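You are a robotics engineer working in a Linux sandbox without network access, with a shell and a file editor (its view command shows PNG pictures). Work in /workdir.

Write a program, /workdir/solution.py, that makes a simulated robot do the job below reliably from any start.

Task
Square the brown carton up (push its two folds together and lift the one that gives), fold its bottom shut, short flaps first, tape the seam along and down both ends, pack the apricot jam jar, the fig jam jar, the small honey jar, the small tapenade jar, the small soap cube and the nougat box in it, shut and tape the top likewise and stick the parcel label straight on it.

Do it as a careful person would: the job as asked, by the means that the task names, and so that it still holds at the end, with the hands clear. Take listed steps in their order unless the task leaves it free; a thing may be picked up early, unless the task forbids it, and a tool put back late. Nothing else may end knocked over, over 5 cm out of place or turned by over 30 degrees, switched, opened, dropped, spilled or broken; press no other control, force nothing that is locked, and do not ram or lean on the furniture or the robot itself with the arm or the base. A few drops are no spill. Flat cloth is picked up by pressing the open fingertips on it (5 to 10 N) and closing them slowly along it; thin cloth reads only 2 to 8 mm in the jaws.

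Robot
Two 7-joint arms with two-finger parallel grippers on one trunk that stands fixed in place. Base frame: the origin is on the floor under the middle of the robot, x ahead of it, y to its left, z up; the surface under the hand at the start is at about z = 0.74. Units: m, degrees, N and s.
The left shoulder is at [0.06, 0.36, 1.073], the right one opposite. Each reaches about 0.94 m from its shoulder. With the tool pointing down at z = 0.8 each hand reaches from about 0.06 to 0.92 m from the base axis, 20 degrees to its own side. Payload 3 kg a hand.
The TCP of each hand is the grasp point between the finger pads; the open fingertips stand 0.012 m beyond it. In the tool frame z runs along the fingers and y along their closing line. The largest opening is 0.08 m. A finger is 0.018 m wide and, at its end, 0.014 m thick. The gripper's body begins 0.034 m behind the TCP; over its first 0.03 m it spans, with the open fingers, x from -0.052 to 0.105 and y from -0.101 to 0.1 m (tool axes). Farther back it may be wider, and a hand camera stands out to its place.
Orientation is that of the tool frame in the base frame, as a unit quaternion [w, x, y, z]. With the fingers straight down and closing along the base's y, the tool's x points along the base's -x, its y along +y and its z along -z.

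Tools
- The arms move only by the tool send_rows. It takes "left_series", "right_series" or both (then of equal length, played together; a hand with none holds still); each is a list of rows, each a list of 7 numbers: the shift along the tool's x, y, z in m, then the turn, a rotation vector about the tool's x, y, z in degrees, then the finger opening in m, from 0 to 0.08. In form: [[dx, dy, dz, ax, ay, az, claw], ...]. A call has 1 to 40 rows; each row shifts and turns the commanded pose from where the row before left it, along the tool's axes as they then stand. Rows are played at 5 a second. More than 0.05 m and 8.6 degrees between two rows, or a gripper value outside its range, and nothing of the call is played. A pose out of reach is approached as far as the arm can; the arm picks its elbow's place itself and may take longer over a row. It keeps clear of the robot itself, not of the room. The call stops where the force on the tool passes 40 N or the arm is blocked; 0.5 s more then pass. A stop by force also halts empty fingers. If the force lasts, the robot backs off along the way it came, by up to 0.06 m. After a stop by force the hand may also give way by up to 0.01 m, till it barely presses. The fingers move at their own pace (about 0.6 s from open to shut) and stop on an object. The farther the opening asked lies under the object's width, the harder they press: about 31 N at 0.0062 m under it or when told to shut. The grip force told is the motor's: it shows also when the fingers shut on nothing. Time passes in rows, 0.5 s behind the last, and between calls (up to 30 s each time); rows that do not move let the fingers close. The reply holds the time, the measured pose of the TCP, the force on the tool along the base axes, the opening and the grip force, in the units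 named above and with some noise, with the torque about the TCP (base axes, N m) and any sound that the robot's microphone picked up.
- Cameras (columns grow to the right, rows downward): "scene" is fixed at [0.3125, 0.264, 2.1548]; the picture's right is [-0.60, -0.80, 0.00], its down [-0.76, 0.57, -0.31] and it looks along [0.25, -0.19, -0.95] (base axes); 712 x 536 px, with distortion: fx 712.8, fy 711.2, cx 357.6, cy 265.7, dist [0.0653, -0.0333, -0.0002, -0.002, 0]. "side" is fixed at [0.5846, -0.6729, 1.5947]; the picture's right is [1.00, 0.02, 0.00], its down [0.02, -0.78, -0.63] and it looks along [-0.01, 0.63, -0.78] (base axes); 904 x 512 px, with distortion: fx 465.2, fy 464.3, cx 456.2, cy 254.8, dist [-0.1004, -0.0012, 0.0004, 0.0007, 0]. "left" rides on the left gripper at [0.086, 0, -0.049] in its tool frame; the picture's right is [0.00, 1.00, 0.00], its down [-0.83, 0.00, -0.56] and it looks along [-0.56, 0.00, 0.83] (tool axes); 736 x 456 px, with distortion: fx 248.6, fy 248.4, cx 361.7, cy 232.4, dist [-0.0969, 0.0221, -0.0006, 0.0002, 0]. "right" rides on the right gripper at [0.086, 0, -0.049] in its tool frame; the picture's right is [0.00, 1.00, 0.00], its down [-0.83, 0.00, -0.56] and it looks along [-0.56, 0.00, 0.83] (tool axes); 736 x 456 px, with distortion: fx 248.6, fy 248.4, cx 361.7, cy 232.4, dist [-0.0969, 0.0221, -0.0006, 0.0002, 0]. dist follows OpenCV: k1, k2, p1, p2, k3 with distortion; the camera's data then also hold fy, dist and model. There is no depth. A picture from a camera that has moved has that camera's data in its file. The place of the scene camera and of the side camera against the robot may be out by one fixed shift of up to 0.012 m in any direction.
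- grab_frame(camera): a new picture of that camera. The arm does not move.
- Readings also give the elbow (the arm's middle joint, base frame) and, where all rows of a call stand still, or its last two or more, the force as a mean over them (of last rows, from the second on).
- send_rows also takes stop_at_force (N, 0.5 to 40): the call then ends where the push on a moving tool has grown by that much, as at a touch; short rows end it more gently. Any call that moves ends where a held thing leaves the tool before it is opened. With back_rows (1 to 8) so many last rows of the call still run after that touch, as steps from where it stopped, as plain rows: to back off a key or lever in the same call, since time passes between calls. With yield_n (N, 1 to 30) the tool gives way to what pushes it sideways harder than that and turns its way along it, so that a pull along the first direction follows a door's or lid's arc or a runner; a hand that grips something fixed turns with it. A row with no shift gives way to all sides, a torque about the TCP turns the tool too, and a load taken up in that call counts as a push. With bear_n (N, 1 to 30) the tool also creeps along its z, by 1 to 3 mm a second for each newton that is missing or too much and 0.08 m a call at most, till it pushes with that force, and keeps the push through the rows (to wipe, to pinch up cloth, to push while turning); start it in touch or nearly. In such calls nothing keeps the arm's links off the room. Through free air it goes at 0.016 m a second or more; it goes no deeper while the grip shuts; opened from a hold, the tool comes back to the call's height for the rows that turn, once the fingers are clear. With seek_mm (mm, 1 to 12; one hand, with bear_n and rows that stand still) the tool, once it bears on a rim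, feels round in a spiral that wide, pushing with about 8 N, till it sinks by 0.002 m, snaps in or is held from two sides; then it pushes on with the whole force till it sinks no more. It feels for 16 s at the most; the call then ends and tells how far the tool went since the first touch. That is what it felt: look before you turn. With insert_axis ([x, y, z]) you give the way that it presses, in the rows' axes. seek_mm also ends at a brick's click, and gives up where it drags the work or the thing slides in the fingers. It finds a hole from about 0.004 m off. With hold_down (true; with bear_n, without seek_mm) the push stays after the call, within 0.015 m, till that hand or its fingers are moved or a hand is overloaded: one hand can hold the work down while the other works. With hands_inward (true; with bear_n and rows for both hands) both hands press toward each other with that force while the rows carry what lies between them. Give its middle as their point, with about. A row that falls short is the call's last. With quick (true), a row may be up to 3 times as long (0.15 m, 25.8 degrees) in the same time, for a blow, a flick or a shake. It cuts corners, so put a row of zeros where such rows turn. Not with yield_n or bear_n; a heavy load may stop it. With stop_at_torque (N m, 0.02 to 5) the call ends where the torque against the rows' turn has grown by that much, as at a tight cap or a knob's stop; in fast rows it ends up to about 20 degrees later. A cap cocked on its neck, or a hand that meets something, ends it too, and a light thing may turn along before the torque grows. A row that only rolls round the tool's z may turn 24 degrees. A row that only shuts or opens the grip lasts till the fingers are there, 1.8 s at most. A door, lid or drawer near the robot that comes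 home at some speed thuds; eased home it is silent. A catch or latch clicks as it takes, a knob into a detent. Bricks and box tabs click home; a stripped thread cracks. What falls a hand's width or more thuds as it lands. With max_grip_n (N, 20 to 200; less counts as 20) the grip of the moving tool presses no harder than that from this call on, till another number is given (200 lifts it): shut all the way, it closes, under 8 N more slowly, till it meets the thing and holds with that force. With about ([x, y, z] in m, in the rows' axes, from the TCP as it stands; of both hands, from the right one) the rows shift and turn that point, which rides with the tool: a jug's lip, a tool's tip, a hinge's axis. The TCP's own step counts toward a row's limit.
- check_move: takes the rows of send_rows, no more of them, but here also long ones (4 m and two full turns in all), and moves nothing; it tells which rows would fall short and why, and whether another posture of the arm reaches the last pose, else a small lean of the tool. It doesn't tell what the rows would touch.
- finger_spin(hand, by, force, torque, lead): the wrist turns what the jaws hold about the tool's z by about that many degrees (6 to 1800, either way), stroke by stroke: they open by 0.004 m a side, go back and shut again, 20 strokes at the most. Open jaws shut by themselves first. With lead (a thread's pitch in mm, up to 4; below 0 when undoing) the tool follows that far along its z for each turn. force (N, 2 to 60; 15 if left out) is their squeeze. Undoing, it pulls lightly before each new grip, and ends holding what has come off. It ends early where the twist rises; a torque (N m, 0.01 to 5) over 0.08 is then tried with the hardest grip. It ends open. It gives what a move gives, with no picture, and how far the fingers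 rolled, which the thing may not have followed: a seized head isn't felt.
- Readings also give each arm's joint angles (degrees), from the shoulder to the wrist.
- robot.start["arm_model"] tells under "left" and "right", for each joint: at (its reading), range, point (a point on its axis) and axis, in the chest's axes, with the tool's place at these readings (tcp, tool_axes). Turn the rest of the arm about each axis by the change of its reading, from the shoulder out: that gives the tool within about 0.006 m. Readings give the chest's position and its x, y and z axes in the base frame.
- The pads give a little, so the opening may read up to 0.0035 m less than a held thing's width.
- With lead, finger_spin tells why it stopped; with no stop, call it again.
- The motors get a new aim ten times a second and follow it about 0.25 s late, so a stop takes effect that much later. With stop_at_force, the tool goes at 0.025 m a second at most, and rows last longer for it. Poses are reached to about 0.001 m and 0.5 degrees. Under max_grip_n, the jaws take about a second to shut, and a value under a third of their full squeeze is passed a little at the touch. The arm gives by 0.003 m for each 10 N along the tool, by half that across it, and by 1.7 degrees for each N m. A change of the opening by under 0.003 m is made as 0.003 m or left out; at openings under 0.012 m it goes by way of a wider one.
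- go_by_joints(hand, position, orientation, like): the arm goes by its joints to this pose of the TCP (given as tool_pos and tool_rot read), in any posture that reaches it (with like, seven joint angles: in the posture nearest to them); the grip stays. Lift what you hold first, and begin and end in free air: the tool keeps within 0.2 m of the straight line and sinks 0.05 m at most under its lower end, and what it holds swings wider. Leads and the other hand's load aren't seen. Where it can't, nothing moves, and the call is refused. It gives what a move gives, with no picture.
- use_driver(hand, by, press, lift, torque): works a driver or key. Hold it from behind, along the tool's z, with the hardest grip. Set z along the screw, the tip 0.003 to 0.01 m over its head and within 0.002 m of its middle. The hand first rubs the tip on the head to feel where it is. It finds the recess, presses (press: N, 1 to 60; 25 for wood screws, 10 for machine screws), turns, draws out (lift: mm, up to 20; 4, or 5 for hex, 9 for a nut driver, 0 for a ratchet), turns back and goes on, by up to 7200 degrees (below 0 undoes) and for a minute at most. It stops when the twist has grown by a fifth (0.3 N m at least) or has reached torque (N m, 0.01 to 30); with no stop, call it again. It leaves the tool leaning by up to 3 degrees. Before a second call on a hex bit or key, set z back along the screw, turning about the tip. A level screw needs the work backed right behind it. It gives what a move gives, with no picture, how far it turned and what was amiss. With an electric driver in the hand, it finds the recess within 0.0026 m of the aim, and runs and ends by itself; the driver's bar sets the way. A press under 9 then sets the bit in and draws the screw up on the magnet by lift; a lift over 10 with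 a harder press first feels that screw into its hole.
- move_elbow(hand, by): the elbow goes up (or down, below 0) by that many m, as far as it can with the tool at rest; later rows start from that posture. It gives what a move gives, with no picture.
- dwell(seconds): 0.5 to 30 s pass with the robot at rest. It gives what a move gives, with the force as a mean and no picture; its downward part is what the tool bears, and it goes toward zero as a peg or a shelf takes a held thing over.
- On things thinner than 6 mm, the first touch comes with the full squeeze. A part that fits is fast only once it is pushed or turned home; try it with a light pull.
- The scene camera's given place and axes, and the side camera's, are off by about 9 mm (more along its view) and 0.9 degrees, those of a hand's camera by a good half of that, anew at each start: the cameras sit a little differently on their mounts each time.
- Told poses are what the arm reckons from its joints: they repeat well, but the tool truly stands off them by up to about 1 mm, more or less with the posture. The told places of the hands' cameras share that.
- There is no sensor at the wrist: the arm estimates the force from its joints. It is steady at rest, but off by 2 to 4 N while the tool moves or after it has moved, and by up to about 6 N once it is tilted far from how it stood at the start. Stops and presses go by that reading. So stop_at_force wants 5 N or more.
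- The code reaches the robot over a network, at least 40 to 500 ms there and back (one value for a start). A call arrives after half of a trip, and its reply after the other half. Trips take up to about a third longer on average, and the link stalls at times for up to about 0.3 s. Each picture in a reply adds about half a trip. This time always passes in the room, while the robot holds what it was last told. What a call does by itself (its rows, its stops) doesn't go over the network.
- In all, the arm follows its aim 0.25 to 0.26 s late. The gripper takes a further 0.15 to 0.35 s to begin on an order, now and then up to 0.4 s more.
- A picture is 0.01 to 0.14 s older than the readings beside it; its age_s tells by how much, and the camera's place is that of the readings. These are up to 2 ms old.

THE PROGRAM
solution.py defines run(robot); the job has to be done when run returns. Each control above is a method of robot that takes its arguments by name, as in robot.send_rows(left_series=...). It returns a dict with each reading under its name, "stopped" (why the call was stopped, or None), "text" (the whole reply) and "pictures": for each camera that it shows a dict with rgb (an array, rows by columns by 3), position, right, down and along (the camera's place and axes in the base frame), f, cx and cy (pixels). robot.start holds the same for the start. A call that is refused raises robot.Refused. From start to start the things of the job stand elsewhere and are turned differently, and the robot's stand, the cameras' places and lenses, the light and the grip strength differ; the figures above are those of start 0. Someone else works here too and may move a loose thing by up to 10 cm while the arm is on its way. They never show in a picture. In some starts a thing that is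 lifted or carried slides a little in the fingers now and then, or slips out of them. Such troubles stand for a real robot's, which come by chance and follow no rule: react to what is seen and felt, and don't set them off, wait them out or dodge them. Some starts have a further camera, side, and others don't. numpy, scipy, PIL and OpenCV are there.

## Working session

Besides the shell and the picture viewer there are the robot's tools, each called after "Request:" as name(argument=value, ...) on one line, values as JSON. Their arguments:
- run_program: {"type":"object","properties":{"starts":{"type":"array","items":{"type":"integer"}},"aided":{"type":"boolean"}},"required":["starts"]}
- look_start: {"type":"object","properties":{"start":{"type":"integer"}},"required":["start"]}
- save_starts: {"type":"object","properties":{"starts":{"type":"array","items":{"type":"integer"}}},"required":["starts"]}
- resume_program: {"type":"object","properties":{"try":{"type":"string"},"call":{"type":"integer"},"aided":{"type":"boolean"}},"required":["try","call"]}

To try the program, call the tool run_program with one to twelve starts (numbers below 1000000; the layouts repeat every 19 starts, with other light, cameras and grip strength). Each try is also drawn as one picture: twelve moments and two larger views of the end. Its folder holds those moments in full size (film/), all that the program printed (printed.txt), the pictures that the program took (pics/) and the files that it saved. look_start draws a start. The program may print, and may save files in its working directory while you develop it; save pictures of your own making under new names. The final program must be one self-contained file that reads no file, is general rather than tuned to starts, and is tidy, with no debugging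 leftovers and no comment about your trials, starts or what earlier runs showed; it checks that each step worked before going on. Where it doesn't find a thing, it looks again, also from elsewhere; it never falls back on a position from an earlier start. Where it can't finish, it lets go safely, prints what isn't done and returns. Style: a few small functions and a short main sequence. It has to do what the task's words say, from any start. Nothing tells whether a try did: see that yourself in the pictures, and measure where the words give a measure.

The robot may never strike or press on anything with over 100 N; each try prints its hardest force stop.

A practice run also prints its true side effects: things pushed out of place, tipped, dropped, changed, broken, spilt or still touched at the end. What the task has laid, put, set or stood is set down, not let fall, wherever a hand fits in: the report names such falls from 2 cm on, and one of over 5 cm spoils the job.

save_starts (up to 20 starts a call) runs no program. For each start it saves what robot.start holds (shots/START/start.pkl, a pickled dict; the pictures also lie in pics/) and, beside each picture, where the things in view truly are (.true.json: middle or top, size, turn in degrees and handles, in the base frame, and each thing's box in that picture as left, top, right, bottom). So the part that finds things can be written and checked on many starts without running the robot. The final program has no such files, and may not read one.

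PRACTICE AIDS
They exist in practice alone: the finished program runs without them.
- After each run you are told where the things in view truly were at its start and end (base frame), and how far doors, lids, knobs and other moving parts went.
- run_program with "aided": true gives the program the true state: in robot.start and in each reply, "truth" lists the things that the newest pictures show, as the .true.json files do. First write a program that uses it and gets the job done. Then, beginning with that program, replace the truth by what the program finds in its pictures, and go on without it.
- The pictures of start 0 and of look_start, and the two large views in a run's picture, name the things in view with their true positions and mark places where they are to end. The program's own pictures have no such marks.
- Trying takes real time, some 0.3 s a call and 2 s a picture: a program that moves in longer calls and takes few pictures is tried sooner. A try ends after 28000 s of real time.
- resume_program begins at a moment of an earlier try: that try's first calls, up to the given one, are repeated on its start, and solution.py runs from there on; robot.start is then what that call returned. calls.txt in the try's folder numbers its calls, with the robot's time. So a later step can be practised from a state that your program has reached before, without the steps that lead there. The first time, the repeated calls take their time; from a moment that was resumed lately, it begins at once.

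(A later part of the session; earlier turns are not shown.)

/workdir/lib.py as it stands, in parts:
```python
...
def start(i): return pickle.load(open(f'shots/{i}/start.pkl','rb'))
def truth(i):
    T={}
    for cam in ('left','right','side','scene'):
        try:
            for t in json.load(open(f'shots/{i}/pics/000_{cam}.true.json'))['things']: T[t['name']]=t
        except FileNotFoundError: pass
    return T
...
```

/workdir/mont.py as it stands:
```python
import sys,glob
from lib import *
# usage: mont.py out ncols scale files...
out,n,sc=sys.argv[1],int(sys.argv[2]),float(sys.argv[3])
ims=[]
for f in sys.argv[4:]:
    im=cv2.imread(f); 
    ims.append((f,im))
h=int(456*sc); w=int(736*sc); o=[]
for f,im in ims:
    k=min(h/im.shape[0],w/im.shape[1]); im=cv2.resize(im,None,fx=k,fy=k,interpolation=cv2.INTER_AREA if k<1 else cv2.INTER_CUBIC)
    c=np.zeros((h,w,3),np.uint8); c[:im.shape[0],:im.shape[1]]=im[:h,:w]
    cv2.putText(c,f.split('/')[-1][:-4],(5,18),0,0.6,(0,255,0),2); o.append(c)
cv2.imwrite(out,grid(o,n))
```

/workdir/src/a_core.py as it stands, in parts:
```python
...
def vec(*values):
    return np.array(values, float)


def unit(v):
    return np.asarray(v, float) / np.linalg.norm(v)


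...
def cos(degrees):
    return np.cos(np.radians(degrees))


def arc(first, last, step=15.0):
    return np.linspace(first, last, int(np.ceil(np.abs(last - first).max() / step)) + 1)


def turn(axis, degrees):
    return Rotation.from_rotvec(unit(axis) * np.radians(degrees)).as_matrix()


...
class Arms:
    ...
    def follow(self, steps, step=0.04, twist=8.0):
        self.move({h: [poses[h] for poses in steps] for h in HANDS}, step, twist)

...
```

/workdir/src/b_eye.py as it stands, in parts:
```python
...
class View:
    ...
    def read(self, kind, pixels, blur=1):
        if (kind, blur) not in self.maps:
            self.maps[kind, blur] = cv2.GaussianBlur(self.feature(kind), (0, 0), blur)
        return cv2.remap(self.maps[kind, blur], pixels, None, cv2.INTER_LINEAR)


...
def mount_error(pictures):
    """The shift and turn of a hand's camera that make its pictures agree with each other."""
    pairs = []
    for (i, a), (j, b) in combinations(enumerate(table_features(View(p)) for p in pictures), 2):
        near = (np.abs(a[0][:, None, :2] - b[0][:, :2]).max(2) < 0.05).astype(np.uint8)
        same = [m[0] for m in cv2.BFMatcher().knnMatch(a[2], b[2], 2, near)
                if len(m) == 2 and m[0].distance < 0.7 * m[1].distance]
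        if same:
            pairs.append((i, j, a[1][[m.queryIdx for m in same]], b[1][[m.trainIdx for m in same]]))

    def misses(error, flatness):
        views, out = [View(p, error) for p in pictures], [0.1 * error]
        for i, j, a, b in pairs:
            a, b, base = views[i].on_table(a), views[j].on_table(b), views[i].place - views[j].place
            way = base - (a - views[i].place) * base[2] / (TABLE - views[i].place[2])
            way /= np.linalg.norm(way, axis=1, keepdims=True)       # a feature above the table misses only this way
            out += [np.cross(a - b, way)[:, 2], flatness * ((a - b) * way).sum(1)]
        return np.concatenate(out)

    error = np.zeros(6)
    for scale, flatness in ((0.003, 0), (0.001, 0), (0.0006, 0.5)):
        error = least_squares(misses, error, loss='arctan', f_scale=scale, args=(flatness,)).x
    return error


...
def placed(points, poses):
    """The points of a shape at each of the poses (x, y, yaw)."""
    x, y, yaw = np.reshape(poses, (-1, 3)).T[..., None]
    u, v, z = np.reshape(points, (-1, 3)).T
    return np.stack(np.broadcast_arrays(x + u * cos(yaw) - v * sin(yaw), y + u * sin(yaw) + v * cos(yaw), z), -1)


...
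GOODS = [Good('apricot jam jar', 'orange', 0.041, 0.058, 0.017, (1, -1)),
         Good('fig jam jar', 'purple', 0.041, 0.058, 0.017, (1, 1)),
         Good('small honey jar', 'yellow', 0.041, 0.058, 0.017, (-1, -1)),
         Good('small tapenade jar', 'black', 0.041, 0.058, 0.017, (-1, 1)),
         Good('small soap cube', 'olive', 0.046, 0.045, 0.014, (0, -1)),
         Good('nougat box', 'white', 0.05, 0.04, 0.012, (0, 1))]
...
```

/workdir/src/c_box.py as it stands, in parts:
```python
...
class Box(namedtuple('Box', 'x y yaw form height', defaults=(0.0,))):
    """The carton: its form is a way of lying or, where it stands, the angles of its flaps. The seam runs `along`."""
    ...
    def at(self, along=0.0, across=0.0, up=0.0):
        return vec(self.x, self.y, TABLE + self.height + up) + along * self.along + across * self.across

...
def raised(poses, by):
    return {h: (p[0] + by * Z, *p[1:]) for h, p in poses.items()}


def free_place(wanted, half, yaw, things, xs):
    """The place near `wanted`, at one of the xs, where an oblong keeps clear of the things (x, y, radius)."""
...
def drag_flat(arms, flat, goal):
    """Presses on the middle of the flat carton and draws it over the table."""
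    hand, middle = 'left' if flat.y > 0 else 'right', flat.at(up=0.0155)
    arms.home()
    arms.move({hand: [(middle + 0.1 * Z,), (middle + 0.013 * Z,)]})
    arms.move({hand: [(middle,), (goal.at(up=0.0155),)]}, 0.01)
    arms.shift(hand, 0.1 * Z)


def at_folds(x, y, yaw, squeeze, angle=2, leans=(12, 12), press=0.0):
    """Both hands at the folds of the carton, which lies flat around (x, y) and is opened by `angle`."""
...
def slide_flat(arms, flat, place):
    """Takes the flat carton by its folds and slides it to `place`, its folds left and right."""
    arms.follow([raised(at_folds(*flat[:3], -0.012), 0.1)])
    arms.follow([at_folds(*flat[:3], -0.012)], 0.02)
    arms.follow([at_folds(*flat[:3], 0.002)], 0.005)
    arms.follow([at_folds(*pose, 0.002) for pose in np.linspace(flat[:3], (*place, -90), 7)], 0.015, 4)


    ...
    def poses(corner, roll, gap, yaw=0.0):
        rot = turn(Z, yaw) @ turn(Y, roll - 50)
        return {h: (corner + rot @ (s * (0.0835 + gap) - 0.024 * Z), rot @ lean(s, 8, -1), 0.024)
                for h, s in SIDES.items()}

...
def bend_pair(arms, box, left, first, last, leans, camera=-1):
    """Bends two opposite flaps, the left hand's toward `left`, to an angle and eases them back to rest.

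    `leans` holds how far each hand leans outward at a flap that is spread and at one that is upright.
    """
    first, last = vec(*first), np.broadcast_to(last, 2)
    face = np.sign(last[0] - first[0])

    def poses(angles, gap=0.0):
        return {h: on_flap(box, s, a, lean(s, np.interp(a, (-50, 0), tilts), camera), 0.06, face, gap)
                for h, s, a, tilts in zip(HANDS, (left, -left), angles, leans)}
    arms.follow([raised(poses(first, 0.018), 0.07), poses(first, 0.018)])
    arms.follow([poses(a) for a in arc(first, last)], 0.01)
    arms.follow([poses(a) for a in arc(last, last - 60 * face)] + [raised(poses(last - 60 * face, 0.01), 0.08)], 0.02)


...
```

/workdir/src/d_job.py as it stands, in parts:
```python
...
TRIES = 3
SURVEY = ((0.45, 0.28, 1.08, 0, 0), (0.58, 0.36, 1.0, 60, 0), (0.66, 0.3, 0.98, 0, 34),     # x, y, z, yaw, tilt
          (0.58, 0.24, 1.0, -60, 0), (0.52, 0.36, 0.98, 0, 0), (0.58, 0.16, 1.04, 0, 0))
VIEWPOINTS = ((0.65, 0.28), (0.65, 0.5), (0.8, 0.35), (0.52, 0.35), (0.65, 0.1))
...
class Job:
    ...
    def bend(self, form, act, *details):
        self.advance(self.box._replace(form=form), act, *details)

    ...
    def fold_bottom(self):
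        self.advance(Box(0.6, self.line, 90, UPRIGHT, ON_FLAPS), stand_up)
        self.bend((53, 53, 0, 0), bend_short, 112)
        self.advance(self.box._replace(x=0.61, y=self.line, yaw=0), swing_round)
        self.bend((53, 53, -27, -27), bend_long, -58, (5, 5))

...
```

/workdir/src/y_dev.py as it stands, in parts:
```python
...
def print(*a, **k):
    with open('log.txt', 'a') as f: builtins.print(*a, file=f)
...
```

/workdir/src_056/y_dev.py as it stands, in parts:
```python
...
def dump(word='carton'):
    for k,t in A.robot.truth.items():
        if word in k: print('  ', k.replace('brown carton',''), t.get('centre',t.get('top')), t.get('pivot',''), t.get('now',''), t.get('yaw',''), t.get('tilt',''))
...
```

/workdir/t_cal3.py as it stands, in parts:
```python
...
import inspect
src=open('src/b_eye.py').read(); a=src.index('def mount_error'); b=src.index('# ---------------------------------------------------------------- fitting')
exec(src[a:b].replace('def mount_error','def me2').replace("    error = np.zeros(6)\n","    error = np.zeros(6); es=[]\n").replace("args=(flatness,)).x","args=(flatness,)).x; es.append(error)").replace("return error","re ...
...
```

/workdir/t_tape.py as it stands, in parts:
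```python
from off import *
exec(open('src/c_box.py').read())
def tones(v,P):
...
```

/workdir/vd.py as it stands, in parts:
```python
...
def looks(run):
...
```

```bash
cd /workdir && for s in 46 56 41; do ./L 059_start$s "slide_flat|drag" 170 | sed -n '/== 1/,/== 2/p' | cut -c1-190; done; for s in 41 47 50 56; do ./L 059_start$s "label|park|let_go" 260 | sed -n '/== 13/,$p' | grep -av "^#.*let_go" | tail -12 | sed 's/| th.*y-\?[0-9]*//'; done
```

```text
== 1 square the carton up t=35.8
#28 drag_flat |l 638,70,768 e -0,-0,-0 F -1,-1,-1 | th 2 in 646,152,813 y-126
#29 drag_flat |l 634,61,763 e 4,1,8 F 4,6,15 | th 2 in 642,143,813 y-126
#30 drag_flat |l 630,60,854 e -0,-0,-1 F -0,1,-2 | th 2 in 640,142,813 y-126
 > 34 see_carton 632,60,-126 flat | th 2 in 640,142,813 y-126 [.54,.54] 5s
#35 slide_flat |l 744,213,855 e -0,0,0 F -2,1,-1 |r 520,-94,855 e -0,0,-1 F 0,-0,1 | th 2 in 640,142,813 y-126
#36 slide_flat |l 744,213,755 e -0,-0,-0 F -2,-0,-1 |r 520,-94,754 e 1,0,-1 F -1,0,4 | th 2 in 640,142,813 y-126 STOP stopped in row 5 (right hand): the force on the tool
Trouble: stopped in row 5 (right hand): the force on the tool passed its limit at 40 N (the readings are from after the stop); the commanded pose is now the measured one
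 > 44 see_carton 632,61,-126 flat | th 2 in 640,142,813 y-126 [.17,.53] 3s
#45 slide_flat |l 743,214,855 e -0,0,-0 F -1,-0,-2 |r 520,-93,856 e 0,1,1 F 1,-1,1 | th 2 in 640,142,813 y-126
#46 slide_flat |l 743,213,755 e -0,-0,-0 F -1,-1,-1 |r 520,-93,756 e 0,1,0 F 1,-0,-0 | th 2 in 640,142,813 y-126
#47 slide_flat |l 736,204,756 e 1,1,0 F 2,4,-2 |r 528,-83,756 e -1,-1,-0 F -2,-4,-0 | th 2 in 639,142,813 y-126
#48 slide_flat |l 570,232,756 e -0,1,0 F 1,6,-0 |r 571,-123,755 e 1,-1,-0 F 1,-4,1 | th 2 in 529,125,813 y-90
 > 61 see_carton 571,33,-0 tube | th 89 in 529,35,813 y-90 [.46,.24] 4s
== 2 fold the bottom t=130.5
== 1 square the carton up t=41.9
#30 drag_flat |r 614,-134,768 e 1,-1,-1 F -1,-0,-2 | th 2 in 570,-64,813 y-89
#31 drag_flat |r 566,-123,763 e 6,-0,8 F 5,-2,16 | th 2 in 522,-54,813 y-88
#32 drag_flat |r 561,-122,855 e 1,1,-1 F -2,-0,-1 | th 2 in 519,-54,813 y-88
 > 35 see_carton 563,-123,-88 flat | th 2 in 519,-54,813 y-88 [.58,.58] 5s
#36 slide_flat |l 557,67,855 e 0,1,-1 F 1,-0,-2 |r 569,-313,856 e 0,0,0 F -1,0,-0 | th 2 in 519,-54,813 y-88
#37 slide_flat |l 556,66,797 e -1,-0,42 F 2,-0,-1 |r 571,-313,800 e 2,1,44 F -1,0,2 | th 2 in 519,-54,813 y-88 STOP stopped in row 5 (right hand): the force on the tool p
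Trouble: stopped in row 5 (right hand): the force on the tool passed its limit at 40 N (the readings are from after the stop); the commanded pose is now the measured one
 > 44 see_carton 563,-123,-88 flat | th 2 in 519,-54,813 y-88 [.24,.57] 3s
#45 slide_flat |l 558,66,857 e 2,-0,2 F 1,0,-1 |r 568,-314,855 e -0,-0,-0 F -2,-0,-1 | th 2 in 519,-54,813 y-88
#46 slide_flat |l 558,67,756 e 1,1,1 F 0,-1,-1 |r 569,-313,755 e -0,0,-0 F -2,0,1 | th 2 in 519,-54,813 y-88
#47 slide_flat |l 558,53,756 e 1,1,1 F 1,3,-1 |r 568,-300,755 e -0,-1,-0 F -2,-2,2 | th 2 in 519,-54,813 y-88
#48 slide_flat |l 571,54,757 e 1,1,1 F 0,3,0 |r 570,-299,755 e -0,-1,-0 F -1,-2,2 | th 2 in 528,-52,813 y-90
 > 62 see_carton 570,-142,-0 tube | th 90 in 529,-142,813 y-90 [.48,.19] 4s
== 2 fold the bottom t=134.1
== 10 pack the nougat box t=613.8
 > 261 find nougat box 575,234,-44 n0 true 576,234,765 y-134 t0 [.82] 0s
 > 272 is_packed True nougat box box 572,-79,-0 true 574,-44,763 y-90 t0 [.65] 0s
== 11 fold the top t=642.1
 > 275 see_carton 572,-79,-0 (-50,-50,-76,-65) | th 89 BT:-63 FT:-76 LT:-50 RT:-50 in 572,-79,747 y-1 [.55] 1s
 > 283 see_carton 572,-79,-0 (57,57,-76,-65) | th 89 BT:-63 FT:-76 LT:55 RT:58 in 572,-79,747 y-1 [.56,.38,.49,.45] 3s
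 > 289 see_carton 571,-79,-0 (57,57,-27,-27) | th 89 BT:-24 FT:-30 LT:55 RT:58 in 572,-79,747 y-1 [.54,.42,.48,.48] 2s
== 12 shut and tape the top t=687.3
 > 300 see_carton 572,-78,-0 (90,90,90,90) | th 89 BT:89 FT:88 LB:90 LT:90 RT:90 in 572,-79,747 y-1 [.43] 1s
 > 302 find tape gun 595,-383,3 n0 true 594,-384,769 y2 t0 [.9,.25] 8s
 > 340 find tape gun 597,-380,4 n0 true 596,-382,769 y3 t0 [.91,.24] 9s
 > 343 see_carton 574,-80,0 (90,90,90,90) | th 89 BT:90 FT:90 LT:90 RT:90 in 574,-79,747 y0 [.46] 1s
 > tape True [np.float64(1.0),np.float64(1.0)]
== 13 stick the label on t=847.2
 > 349 find label 659,-561,6 n0 true 659,-562,815 y-84 t0 [.93] 1s
Trouble: a pose was out of reach
 > see_carton FAILED []
FAILED a pose was out of reach
Stopped,as a pose was out of reach. Not done: stick the label on; take the hands clear
== 1 square the carton up t=43.2
#30 drag_flat |r 627,-97,769 e -1,1,1 F 0,-1,-0 | th 2 in 631,-18,813 y-123
#31 drag_flat |r 608,-109,764 e 3,3,8 F 5,4,14 | th 2 in 611,-30,813 y-123
#32 drag_flat |r 604,-112,855 e -1,0,-0 F 0,1,0 | th 2 in 608,-32,813 y-123
 > 35 see_carton 605,-113,-122 flat | th 2 in 608,-32,813 y-123 [.51,.51] 8s
#36 slide_flat |l 707,47,855 e 0,0,-0 F 1,-0,-1 |r 502,-273,856 e -1,1,1 F 2,-1,1 | th 2 in 608,-32,813 y-123
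#37 slide_flat |l 707,47,755 e -0,-0,-0 F 1,0,0 |r 503,-272,756 e -1,1,1 F 1,0,1 | th 2 in 608,-32,813 y-123
#38 slide_flat |l 700,37,755 e 1,2,-1 F 2,4,-0 |r 509,-262,756 e -1,-0,0 F -1,-4,1 | th 2 in 608,-31,813 y-123
#39 slide_flat |l 570,96,755 e 0,2,-0 F 0,4,1 |r 569,-259,756 e -1,-1,1 F -0,-5,1 | th 2 in 529,-11,813 y-90
 > 53 see_carton 569,-101,0 tube | th 90 in 528,-102,813 y-90 [.45,.23] 4s
== 2 fold the bottom t=121.7
== 10 pack the nougat box t=589.0
 > 252 find nougat box 577,341,0 n0 true 577,340,765 y-179 t0 [.89] 0s
 > 263 is_packed True nougat box box 570,-52,0 true 568,-18,763 y-180 t0 [.7] 0s
== 11 fold the top t=616.7
 > 267 see_carton 570,-52,0 (-50,-50,-76,-65) | th 89 BT:-64 FT:-75 LT:-50 RT:-50 in 569,-53,747 y0 [.56] 1s
 > 274 see_carton 569,-52,0 (57,57,-76,-65) | th 89 BT:-64 FT:-75 LT:57 RT:58 in 569,-53,747 y0 [.56,.38,.5,.44] 2s
 > 280 see_carton 569,-53,1 (57,57,-27,-27) | th 89 BT:-23 FT:-28 LT:57 RT:58 in 569,-53,747 y0 [.51,.4,.46,.45] 3s
== 12 shut and tape the top t=658.6
 > 291 see_carton 569,-53,1 (90,90,90,90) | th 89 BT:90 FT:90 LB:90 LT:90 RT:90 in 569,-53,747 y0 [.39] 1s
 > 293 find tape gun 671,-337,1 n0 true 671,-339,769 y0 t0 [.87,.26] 8s
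 > 328 find tape gun 672,-334,1 n0 true 672,-335,769 y1 t0 [.87,.24] 9s
 > 333 see_carton 570,-53,1 (90,90,90,90) | th 89 BT:90 FT:90 LT:90 RT:90 in 569,-53,747 y0 [.44] 1s
 > tape True [np.float64(1.0),np.float64(1.0)]
== 13 stick the label on t=816.8
 > 339 find label 688,-507,-2 n0 true 689,-509,815 y-92 t0 [.93] 1s
Trouble: a pose was out of reach
#367 park |l 630,-24,982 e 100,-172,-58 F -1,-1,2 |r 455,-20,983 e -75,233,-57 F 2,-3,-0 | th 89 BT:90 FT:90 LT:90 RT:90 in 569,-53,747 y0 NOTE ['left hand out of reach,a
 > see_carton FAILED []
FAILED stopped in row 2 (left hand): the arm was blocked (arm near the other arm); the commanded pose is now the measured one
Stopped,as stopped in row 2 (left hand): the arm was blocked (arm near the other arm); the commanded pose is now the measured one. Not done: stick the label on; take the 
#348 lay_label |r 537,-18,949 e 0,0,0 F 1,-3,-0 w .3 
#351 lay_label |r 519,-19,867 e -0,-0,0 F 2,-1,-1 w .3 
#354 lay_label |l 609,-24,865 e -1,1,0 F 1,-1,1 
#355 lay_label |l 610,-24,853 e 0,0,5 F -2,2,12 
#358 lay_label |r 518,-19,867 e -1,-0,0 F 1,-3,-0 
#359 lay_label |r 466,-19,873 e -1,-0,-1 F 3,-1,-1 
#362 lay_label |r 457,-20,971 e -15,234,-67 F 1,-2,-1  .007 m and .0 degrees)
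Trouble: a pose was out of reach
#367 park |l 630,-24,982 e 100,-172,-58 F -1,-1,2 |r 455,-20,983 e -75,233,-57 F 2,-3,-0  
 > see_carton FAILED []
FAILED stopped in row 2 (left hand): the arm was blocked (arm near the other arm); the commanded pose is now the measured one
Stopped,as stopped in row 2 (left hand): the arm was blocked (arm near the other arm); the commanded pose is now the measured one. Not done: stick the label on; take the hands clear
#381 take_label |r 566,-472,987 e 0,-0,0 F -0,1,4 
#382 take_label |r 526,-477,866 e 1,-1,1 F -1,-1,4 
#383 take_label |r 566,-472,837 e 0,-0,0 F -1,0,3 
#384 take_label |r 565,-472,837 e -0,-1,0 F -4,-0,4 w .4 
#385 take_label |r 566,-472,1037 e 0,-1,-0 F 1,-1,4 w .4 
Trouble: it found no way there; nothing moved
#392 park |l 532,177,1040 e -1,0,0 F -0,0,-0 |r 532,-222,1040 e -1,1,-0 F 0,-1,2 
 > 394 see_carton 573,-23,1 (90,90,90,90)  [.45] 1s
 > label off [-.0513 -.0564] -6.007274434243873 .15216841
 > find FAILED [.52,.53,.49,.52,.47,.49,.46,.43,.51,.51,.36,.42]
FAILED the label is nowhere to be seen
Stopped,as the label is nowhere to be seen. Not done: stick the label on; take the hands clear
#358 lay_label |r 523,-15,868 e -1,0,-0 F -1,0,-1 w .4 
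#361 lay_label |l 615,-11,867 e -2,1,2 F 2,-3,-1 
#362 lay_label |l 615,-12,853 e -1,0,5 F -4,-3,8 
#365 lay_label |r 523,-15,868 e -1,0,-0 F -2,0,-2 
#366 lay_label |r 472,-15,874 e -0,0,-0 F 0,-0,-2 
#369 lay_label |r 477,-242,1038 e -2,0,-0 F -1,0,-1 
#370 lay_label |l 528,-12,864 e 6,1,2 F -0,1,0 
#371 lay_label |l 520,-12,864 e -2,1,2 F 1,-1,-2 
#372 park |l 528,80,988 e -8,-79,-52 F 1,1,-2 |r 504,-241,1040 e -32,-0,-0 F -2,1,1  NOTE ['right hand out of reach,approached as far as the arm can: row 9 (row 9: joint 6 at its end (1 is at the sho
 > see_carton FAILED []
FAILED a pose was out of reach
Stopped,as a pose was out of reach. Not done: stick the label on; take the hands clear
#353 take_label |r 612,-568,836 e 0,0,-1 F -1,1,3 
#354 take_label |r 614,-568,838 e 1,0,1 F 2,3,4 w .3 
#355 take_label |r 612,-569,1036 e -0,-1,-1 F -0,1,2 w .3 | FT:90 LT:90 in 574,-79,747 y0
#357 lay_label |r 540,-54,1040 e -0,-0,0 F -2,0,2 w .3 
#358 lay_label |r 540,-53,950 e 0,0,-0 F -3,1,2 w .3 
#361 lay_label |r 521,-53,867 e -1,1,-0 F -1,3,2 w .3 
#364 lay_label |l 653,-27,930 e 39,25,66 F 1,1,-1  .027 m and 3.0 degrees)']
Trouble: a pose was out of reach
#369 park |l 651,-24,959 e 117,-145,-81 F 2,1,-2 |r 491,-59,1011 e -43,221,-29 F -1,2,2  .011 m 
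 > see_carton FAILED []
FAILED a pose was out of reach
Stopped,as a pose was out of reach. Not done: stick the label on; take the hands clear
```

```bash
cd /workdir && cat lib.py | head -60; cat > t_room.py <<'E'
import glob,json,pickle
exec(''.join(open(f).read() for f in sorted(glob.glob('src/[abc]*.py'))))
def T(n):
    out={}
    for f in glob.glob(f'shots/{n}/pics/*.true.json'):
        d=json.load(open(f)); d=d if isinstance(d,list) else d.get('things',d)
        for t in d: out[t['name']]=t
    return out
if __name__=='__main__':
  for n in range(19):
    t=T(n)
    if n==0: print(t['green tape gun'],t['parcel label'])
    g=t['green tape gun']; gun=vec(*g['centre'][:2],g['yaw']); i=t['brown carton inside']; y=i['yaw']
    flat=Box(*(vec(*i['top'])+turn(Z,y)@vec(0.07,0.042,0))[:2],y,'flat')
    G=placed([(0.035, 0.0075, 0.06), (-0.06, -0.017, 0.02), (-0.12, -0.017, 0.02)], gun)[0]
    things=np.vstack([G,*((*t[q.name]['centre'][:2],0.06) for q in GOODS)])
    def room(place,half,yaw):
        beyond = np.abs((things[:, :2] - place) @ turn(Z, yaw)[:2, :2]) - half
        return (np.linalg.norm(np.maximum(beyond, 0), axis=1) + np.minimum(beyond.max(1), 0) - things[:, 2])
    s=f'{n:2d} flat {flat.x:.3f} {flat.y:6.3f} {flat.yaw:4.0f} gun {gun[0]:.3f} {gun[1]:.3f} {gun[2]:4.0f} lab {t["parcel label"]["centre"][0]:.3f} {t["parcel label"]["centre"][1]:.3f} {t["parcel label"]["yaw"]+90:4.0f} line {free_place(vec(0.585, -0.02), (0.115, 0.14), 0, things, [0.585])[1]:6.3f}'
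    for L in (0.205,0.225):
        r=free_place(vec(*flat[:2]), (L, 0.118), flat.yaw, things, np.linspace(0.56, 0.73 - 0.17 * abs(cos(flat.yaw)), 8))
        p=free_place(vec(0.57, (r[1] - 0.01) / 2), (L, 0.118), -90, things, [0.57])
        a,b=room(r,(L,0.118),flat.yaw),room(p,(L,0.118),-90)
        s+=f' | drag {1e3*np.linalg.norm(r-flat[:2]):3.0f} room {1e3*a[:3].min():4.0f} {1e3*a[3:].min():4.0f} y {p[1]:6.3f} {1e3*b[:3].min():4.0f} {1e3*b[3:].min():4.0f}'
    print(s)
E
python t_room.py
```

```text
import pickle, cv2, numpy as np, json
def proj(c,P):
    P=np.asarray(P,float); d=P-np.array(c['position'])
    z=d@np.array(c['along']); x=d@np.array(c['right'])/z; y=d@np.array(c['down'])/z
    k1,k2,p1,p2,k3=c.get('dist',[0]*5); r2=x*x+y*y; g=1+k1*r2+k2*r2*r2+k3*r2**3
    xd=x*g+2*p1*x*y+p2*(r2+2*x*x); yd=y*g+p1*(r2+2*y*y)+2*p2*x*y
    return np.stack([c['cx']+c['f']*xd,c['cy']+c.get('fy',c['f'])*yd],-1)
def ray(c,uv):
    K=np.array([[c['f'],0,c['cx']],[0,c.get('fy',c['f']),c['cy']],[0,0,1]])
    n=cv2.undistortPointsIter(np.array(uv,float).reshape(-1,1,2),K,np.array(c['dist'],float),None,None,(3,50,1e-9)).reshape(-1,2)
    return n[:,:1]*np.array(c['right'])+n[:,1:]*np.array(c['down'])+np.array(c['along'])
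def onz(c,uv,z):
    r=ray(c,uv); p=np.array(c['position']); return p+r*((z-p[2])/r[:,2:])
def top(c,z,x0=0.3,x1=1.1,y0=-0.65,y1=0.65,s=0.002):
    xs=np.arange(x1,x0,-s); ys=np.arange(y1,y0,-s)
    X,Y=np.meshgrid(xs,ys,indexing='ij')
    uv=proj(c,np.stack([X,Y,X*0+z],-1)).astype(np.float32)
    return cv2.remap(c['rgb'],uv[...,0],uv[...,1],cv2.INTER_CUBIC)
def loadpic(p):
    c=json.load(open(p.replace('.png','.json'))); c['rgb']=cv2.imread(p)[:,:,::-1].copy(); return c
def start(i): return pickle.load(open(f'shots/{i}/start.pkl','rb'))
def truth(i):
    T={}
    for cam in ('left','right','side','scene'):
        try:
            for t in json.load(open(f'shots/{i}/pics/000_{cam}.true.json'))['things']: T[t['name']]=t
        except FileNotFoundError: pass
    return T
def grid(ims,n):
    ims=list(ims)
    while len(ims)%n: ims.append(ims[0]*0)
    return np.vstack([np.hstack(ims[k:k+n]) for k in range(0,len(ims),n)])
def tri(obs):
    A=np.zeros((3,3));b=np.zeros(3)
    for c,uv in obs:
        r=ray(c,uv)[0]; r/=np.linalg.norm(r); M=np.eye(3)-np.outer(r,r); A+=M; b+=M@np.array(c['position'])
    p=np.linalg.solve(A,b); return p,[float(np.round(np.linalg.norm(proj(c,p)-uv),1)) for c,uv in obs]
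np.set_printoptions(precision=4, suppress=True, linewidth=200)Traceback (most recent call last):
  File "/workdir/t_room.py", line 12, in <module>
    if n==0: print(t['green tape gun'],t['parcel label'])
                   ~^^^^^^^^^^^^^^^^^^
KeyError: 'green tape gun'
```

```bash
cd /workdir && sed -i 's/t=T(n)/t=lib.truth(n)/;s/^import glob,json,pickle/import glob,json,pickle,lib/' t_room.py && ls shots | tr '\n' ' '; python t_room.py
```

```text
0 1 10 11 12 13 14 15 16 17 18 2 3 4 5 6 7 8 9 Traceback (most recent call last):
  File "/workdir/t_room.py", line 12, in <module>
    if n==0: print(t['green tape gun'],t['parcel label'])
                   ~^^^^^^^^^^^^^^^^^^
KeyError: 'green tape gun'
```

```bash
cd /workdir && python - <<'E'
import lib
for n in range(19): print(n,[k for k in lib.truth(n) if 'gun' in k or 'label' in k or 'inside' in k], len(lib.truth(n)))
E
ls shots/0/pics; ls *.pkl *.json *.py
```

```text
0 ['brown carton inside', 'parcel label'] 16
1 ['brown carton inside', 'parcel label', 'green tape gun'] 16
2 ['brown carton inside', 'parcel label'] 16
3 ['brown carton inside', 'parcel label'] 16
4 ['brown carton inside', 'parcel label', 'green tape gun'] 16
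5 ['brown carton inside', 'parcel label'] 16
6 ['brown carton inside', 'parcel label'] 16
7 ['brown carton inside', 'parcel label'] 16
8 ['brown carton inside', 'parcel label', 'green tape gun'] 16
9 ['brown carton inside', 'parcel label'] 16
10 ['brown carton inside', 'parcel label'] 16
11 ['brown carton inside', 'parcel label', 'green tape gun'] 16
12 ['brown carton inside', 'parcel label', 'green tape gun'] 16
13 ['brown carton inside', 'parcel label', 'green tape gun'] 16
14 ['brown carton inside', 'parcel label', 'green tape gun'] 16
15 ['brown carton inside', 'parcel label', 'green tape gun'] 16
16 ['brown carton inside', 'parcel label', 'green tape gun'] 16
17 ['brown carton inside', 'parcel label', 'green tape gun'] 16
18 ['brown carton inside', 'parcel label', 'green tape gun'] 16
000_left.json
000_left.png
000_left.true.json
000_right.json
000_right.png
000_right.true.json
000_scene.json
000_scene.png
000_scene.true.json
000_side.json
000_side.png
000_side.true.json
base.py
chk.py
crop.py
e.py
err.pkl
fake.py
gt.py
kin.py
lay.py
leaf.pkl
lib.py
mont.py
off.py
ortho.py
solution.py
sq.py
t.py
t1.py
t2.py
t_box.py
t_box2.py
t_cal.py
t_cal2.py
t_cal3.py
t_col.py
t_conf.py
t_flat.py
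t_leaf.py
t_o.py
t_room.py
t_tape.py
t_th.py
tabs.py
vd.pyls: cannot access '*.json': No such file or directory
```

```bash
cd /workdir && python - <<'E'
import lib
t=lib.truth(0)
for k in t:
    if 'carton' not in k: print(k)
print(lib.truth(1)['green tape gun'])
E
```

```text
apricot jam jar
fig jam jar
small honey jar
small tapenade jar
small soap cube
nougat box
parcel label
{'name': 'green tape gun', 'centre': [0.664, -0.318, 0.769], 'size': [0.307, 0.125, 0.058], 'yaw': 1.0, 'tilt': 0, 'foot_top_z': [0.74, 0.798], 'handles': [[0.571, -0.338, 0.769]], 'box': [454, 254, 487, 283]}
```

```bash
cd /workdir && python - <<'E'
import glob,json,lib,pickle,re
out={n:lib.truth(n) for n in range(19)}
for f in sorted(glob.glob('runs/*/looks.jsonl'))+sorted(glob.glob('runs/*/pics/000*.true.json')):
    n=int(re.search(r'start(\d+)',f).group(1))%19
    if 'green tape gun' in out[n]: continue
    if f.endswith('jsonl'):
        for l in open(f):
            d=json.loads(l)
            if d['call']<30 and 'green tape gun' in d['truth']: out[n]['green tape gun']=d['truth']['green tape gun']; break
    else:
        for t in json.load(open(f))['things']:
            if t['name']=='green tape gun': out[n][t['name']]=t
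print([n for n in out if 'green tape gun' not in out[n]]); pickle.dump(out,open('layouts.pkl','wb'))
E
sed -i "s/t=lib.truth(n)/t=pickle.load(open('layouts.pkl','rb'))[n]\n    if 'green tape gun' not in t: continue/;/if n==0: print/d" t_room.py; python t_room.py
```

```text
[2, 5, 7, 10]
 0 flat 0.592 -0.000  -55 gun 0.606 -0.291   -6 lab 0.620 -0.454   -9 line -0.020 | drag  23 room   22   62 y -0.010   12   13 | drag  41 room   20   50 y -0.003   -0   -3
 1 flat 0.639 -0.085  -71 gun 0.664 -0.318    1 lab 0.740 -0.507    3 line -0.030 | drag  84 room   22   28 y -0.062  -16  -12 | drag  93 room   21   22 y -0.062  -35  -32
 3 flat 0.628 -0.100 -123 gun 0.671 -0.344   -1 lab 0.689 -0.509   -2 line -0.050 | drag  28 room    1    0 y -0.087  -12   -8 | drag  28 room  -11  -13 y -0.087  -29  -28
 4 flat 0.613 -0.035 -119 gun 0.674 -0.336   -4 lab 0.670 -0.513    1 line -0.020 | drag   3 room   53   33 y -0.022   46   36 | drag  10 room   31   22 y -0.027   22   21
 6 flat 0.586 -0.170  -71 gun 0.603 -0.398    1 lab 0.653 -0.568   17 line -0.125 | drag  52 room   11   13 y -0.147  -22  -19 | drag  70 room   10    6 y -0.147  -42  -39
 8 flat 0.639  0.071 -126 gun 0.635 -0.243    4 lab 0.689 -0.404   -7 line -0.010 | drag  17 room   24   24 y  0.053   21   48 | drag  35 room   23   22 y  0.065   13   16
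 9 flat 0.611 -0.030  -69 gun 0.597 -0.309    0 lab 0.612 -0.463    7 line -0.020 | drag  39 room   22   31 y -0.013   24   36 | drag  55 room   13   16 y -0.005   11    8
11 flat 0.678  0.054  -16 gun 0.648 -0.298    0 lab 0.674 -0.517   12 line -0.020 | drag 111 room  121  102 y  0.022   48   33 | drag 111 room  121  102 y  0.017   23   19
12 flat 0.566 -0.072  -95 gun 0.581 -0.331   -2 lab 0.636 -0.512    7 line -0.045 | drag  17 room  -12  -10 y -0.074  -14  -12 | drag  17 room  -32  -30 y -0.074  -34  -32
13 flat 0.579  0.084  -90 gun 0.619 -0.202   -2 lab 0.640 -0.364   14 line  0.025 | drag  19 room   15   12 y  0.082   13   13 | drag  19 room   -5   -8 y  0.082   -7   -7
14 flat 0.621  0.067  -80 gun 0.648 -0.176  -10 lab 0.715 -0.356  -17 line  0.050 | drag  61 room   -0   -3 y  0.071  -19  -14 | drag  64 room   -5   -8 y  0.074  -37  -36
15 flat 0.637  0.116 -103 gun 0.605 -0.169   11 lab 0.600 -0.363    4 line  0.065 | drag  55 room   11    9 y  0.123   13   12 | drag  55 room   -9   -6 y  0.123   -7   -8
16 flat 0.639 -0.038  -82 gun 0.622 -0.283   -3 lab 0.598 -0.456  -10 line -0.020 | drag  35 room   -5   -5 y -0.017   -4   -3 | drag  35 room  -25  -25 y -0.017  -24  -23
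17 flat 0.663 -0.004  -64 gun 0.665 -0.246   -4 lab 0.664 -0.419   15 line -0.020 | drag 104 room    5    2 y  0.003  -19  -14 | drag 104 room   -9  -10 y  0.008  -33  -35
18 flat 0.613 -0.133  -89 gun 0.590 -0.378    8 lab 0.659 -0.562    6 line -0.105 | drag  54 room  -21  -21 y -0.127  -26  -22 | drag  55 room  -36  -36 y -0.124  -43  -43
```

```bash
cd /workdir && python - <<'E'
import json
for l in open('runs/059_start52/looks.jsonl'):
    d=json.loads(l)
    if d['call']>95: print(d['call'],d['cam'],d['tag'],[round(x,3) for x in d['position']],[{k:v for k,v in g.items() if k not in('box','name')} for n,g in d['truth'].items() if 'gun' in n])
E
ls runs/059_start52/pics | tail -30 | tr '\n' ' '
```

```text
99 right see_carton [0.486, -0.149, 1.124] []
101 right find [0.533, -0.175, 1.028] []
109 right find [0.532, -0.177, 1.029] []
111 right find [0.533, -0.281, 1.029] []
113 right find [0.533, -0.501, 1.03] []
115 right find [0.653, -0.352, 1.03] []
117 right find [0.403, -0.35, 1.029] []
119 right find [0.533, -0.101, 1.029] []
120 scene abort [0.292, -0.061, 1.786] []
121 left abort [0.508, 0.133, 0.922] []
122 right abort [0.533, -0.101, 1.029] []
103_left.json 103_left.png 104_right.json 104_right.png 112_left.json 112_left.png 113_right.json 113_right.png 127_right.json 127_right.png 129_right.json 129_right.png 138_right.json 138_right.png 141_right.json 141_right.png 143_right.json 143_right.png 146_right.json 146_right.png 148_right.json 148_right.png 151_right.json 151_right.png 152_scene.json 152_scene.png 153_left.json 153_left.png 154_right.json 154_right.png 
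```

```bash
cd /workdir && python mont.py v/m.png 2 1 runs/059_start52/pics/{129,141,146,151}_right.png
```

```text
(no output)
```

View /workdir/v/m.png

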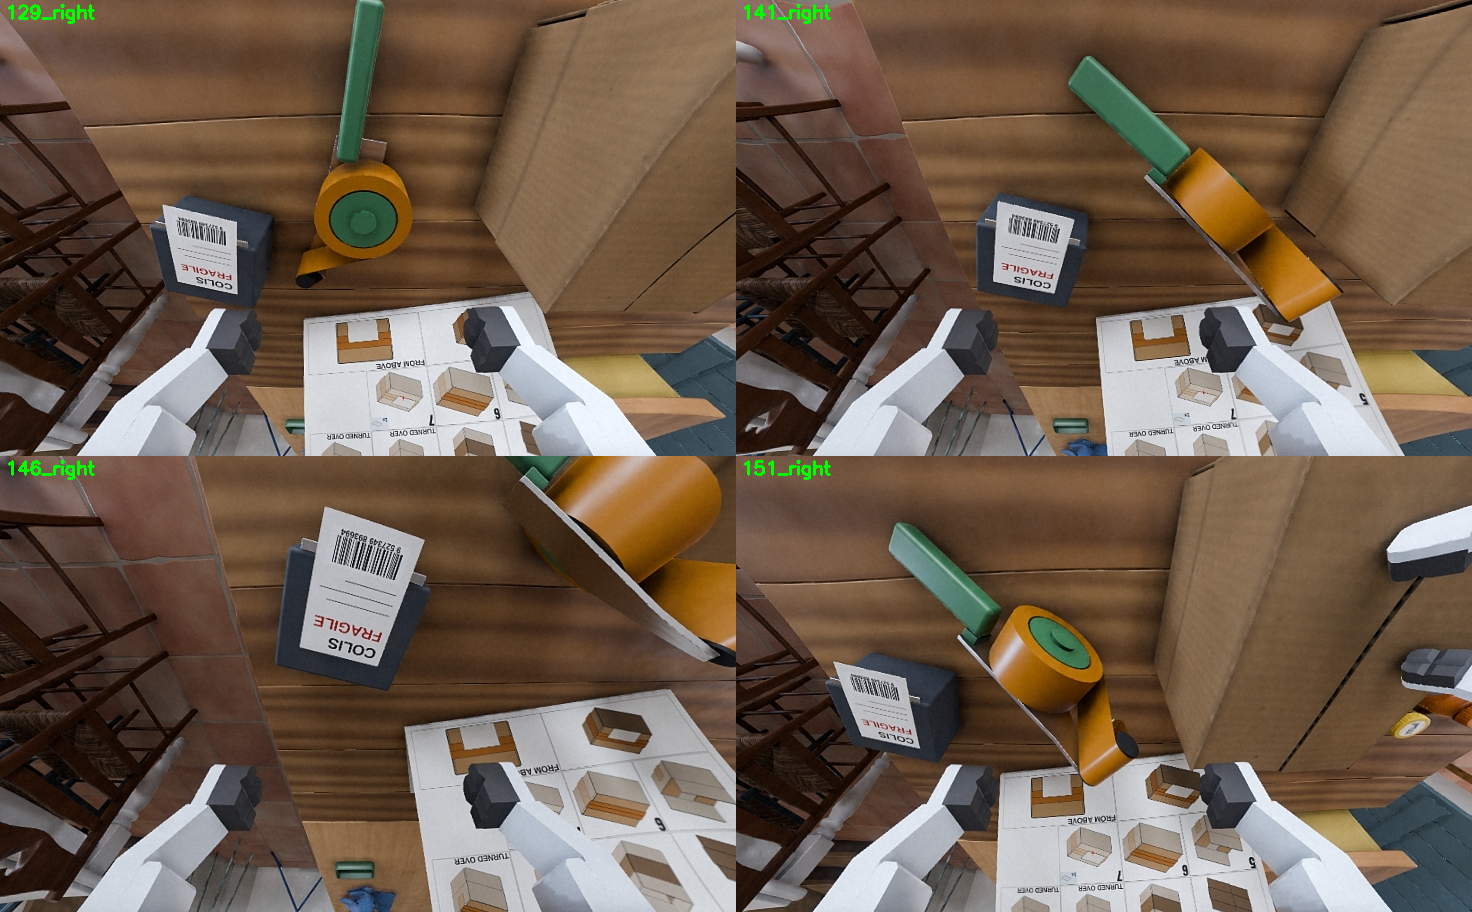

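```bash
cd /workdir && cp -r src src_059 && python - <<'E'
import pickle
m=pickle.load(open('shots/0/start.pkl','rb'))['arm_model']['right']; print(m['range'])
E
./L 059_start47 "lay_gun|return_gun" 200 | grep -a "gun" | cut -c1-200 | sed 's/| th.*y-\?[0-9]*//' | head -30
```

```text
[[-164.0, 164.0], [-99.0, 99.0], [-164.0, 164.0], [6.0, 174.0], [-164.0, 164.0], [-33.0, 179.0], [-209.0, 119.0]]
 > 23 find tape gun 598,-308,-0 n0 true 597,-309,769 y0 t0 [.87,.29] 4s
 > 97 find tape gun 598,-309,1 n0 true 597,-309,769 y0 t0 [.91,.3] 6s
#126 return_gun |r 573,-258,896 e 21,68,91 F 0,3,-2 w 21.9 
#127 return_gun |r 553,-326,803 e 1,0,-1 F -0,1,-3 w 21.9 
#128 lay_gun |r 553,-326,794 e 1,0,-1 F 0,1,-2 w 21.9 
#129 lay_gun |r 554,-326,770 e 2,-0,1 F -2,0,2 w 21.9 
#130 lay_gun |r 553,-326,768 e 1,0,-1 F 1,0,2 
#131 lay_gun |r 552,-326,918 e 0,-0,-1 F -1,1,0 
 > 133 find tape gun 599,-308,2 n0 true 598,-308,769 y1 t0 [.91,.3] 7s
 > 333 find tape gun 599,-308,1 n0 true 598,-308,769 y1 t0 [.91,.31] 8s
#362 return_gun |r 578,-250,905 e 24,76,101 F 1,2,-1 w 21.9 
#363 return_gun |r 554,-324,803 e 1,2,-1 F 1,1,-1 w 21.9 
#364 lay_gun |r 554,-324,793 e 1,2,-1 F -0,1,-2 w 21.9 
#365 lay_gun |r 554,-324,775 e 1,1,6 F 1,1,-2 w 21.9  STOP stopped in row 5 (right hand): the force on the tool passed its limit at 40 N (the reading
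#366 lay_gun |r 554,-324,776 e 1,1,0 F -0,-0,2 
#367 lay_gun |r 554,-323,925 e 1,1,-0 F 1,2,2 
 > 369 find tape gun 598,-306,1 n0 true 598,-306,769 y0 t0 [.92,.3] 9s
```

```bash
cd /workdir && grep -ah "STOP" runs/05[89]*/log.txt | sed 's/.*STOP//;s/row [0-9]*//' | sort | uniq -c | sort -rn | head; python - <<'E'
import re
def sub(f,a,b):
    s=open(f).read(); assert s.count(a)==1,(f,a,s.count(a)); open(f,'w').write(s.replace(a,b))
A,B,C,D='src/a_core.py','src/b_eye.py','src/c_box.py','src/d_job.py'
# 1 calibration
sub(B,"def misses(error, flatness):","def misses(error):")
sub(B,"out += [np.cross(a - b, way)[:, 2], flatness * ((a - b) * way).sum(1)]","out.append(np.cross(a - b, way)[:, 2])")
sub(B,"""    for scale, flatness in ((0.003, 0), (0.001, 0), (0.0006, 0.5)):
        error = least_squares(misses, error, loss='arctan', f_scale=scale, args=(flatness,)).x""","""    for scale in (0.003, 0.001, 0.0006):
        error = least_squares(misses, error, loss='arctan', f_scale=scale).x""")
sub(D,"""SURVEY = ((0.45, 0.28, 1.08, 0, 0), (0.58, 0.36, 1.0, 60, 0), (0.66, 0.3, 0.98, 0, 34),     # x, y, z, yaw, tilt
          (0.58, 0.24""","""SURVEY = ((0.45, 0.28, 1.08, 0, 0), (0.58, 0.36, 1.0, 60, 0), (0.6, 0.42, 0.98, 60, 34),     # x, y, z, yaw, tilt
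          (0.66, 0.3, 0.98, 0, 34), (0.58, 0.24""")
# 5 slide
sub(C,"""    arms.follow([raised(at_folds(*flat[:3], -0.012), 0.1)])
    arms.follow([at_folds(*flat[:3], -0.012)], 0.02)
    arms.follow([at_folds(*flat[:3], 0.002)], 0.005)
""","""    arms.follow([raised(at_folds(*flat[:3], 0.025), up) for up in (0.1, 0.022)], 0.03)
    arms.follow([raised(at_folds(*flat[:3], -0.012), up) for up in (0.018, 0.001)] + [at_folds(*flat[:3], 0.002)], 0.005)
""")
sub(C,"""    hand, middle = 'left' if flat.y > 0 else 'right', flat.at(up=0.0155)
""","""    hand, middle, end = 'left' if flat.y > 0 else 'right', flat.at(up=0.0155), goal.at(up=0.0155)
""")
sub(C,"[(middle,), (goal.at(up=0.0155),)]}, 0.01)","[(middle,), (end + 0.005 * unit(end - middle),)]}, 0.01)")
sub(D,"(0.035, 0.0075, 0.06), (-0.06","(0.035, 0.0075, 0.048), (-0.06")
# 3 flaps
sub(C,"""    arms.follow([poses(a) for a in arc(first, last)], 0.01)
""","""    reach = np.abs(last - first)
    arms.follow([poses(first + face * np.minimum(a, reach)) for a in arc(0, reach.max())], 0.01)
""")
sub(D,"self.bend((53, 53, -27, -27), bend_long, -58, (5, 5))","self.bend((53, 53, -27, 0), bend_long, (-58, -26), (5, 5))")
E
```

```text
      3  stopped in  (right hand): the force on the tool passed its limit at 40 N (the reading
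      3  stopped in  (left hand): the held thing left the tool; the commanded pose is now the 
      3  27 stopped in  (right hand): the force on the tool passed its limit 
      2  stopped in  (right hand): the held thing left the tool; the commanded pose is now th
      2  stopped in  (right hand): the force on the tool changed by as much as was asked; the 
      1  stopped in  (right hand): the held thing left the tool; the commanded pose is now the
      1  stopped in  (right hand): the force on the tool passed its limit at 45 N (the readin
      1  stopped in  (left hand): the force on the tool passed its limit at 40 N (the reading
      1  stopped in  (left hand): the arm was blocked (arm near the other arm); the commanded 
      1  99 stopped in  (right hand): the held thing left the tool; the comm
```

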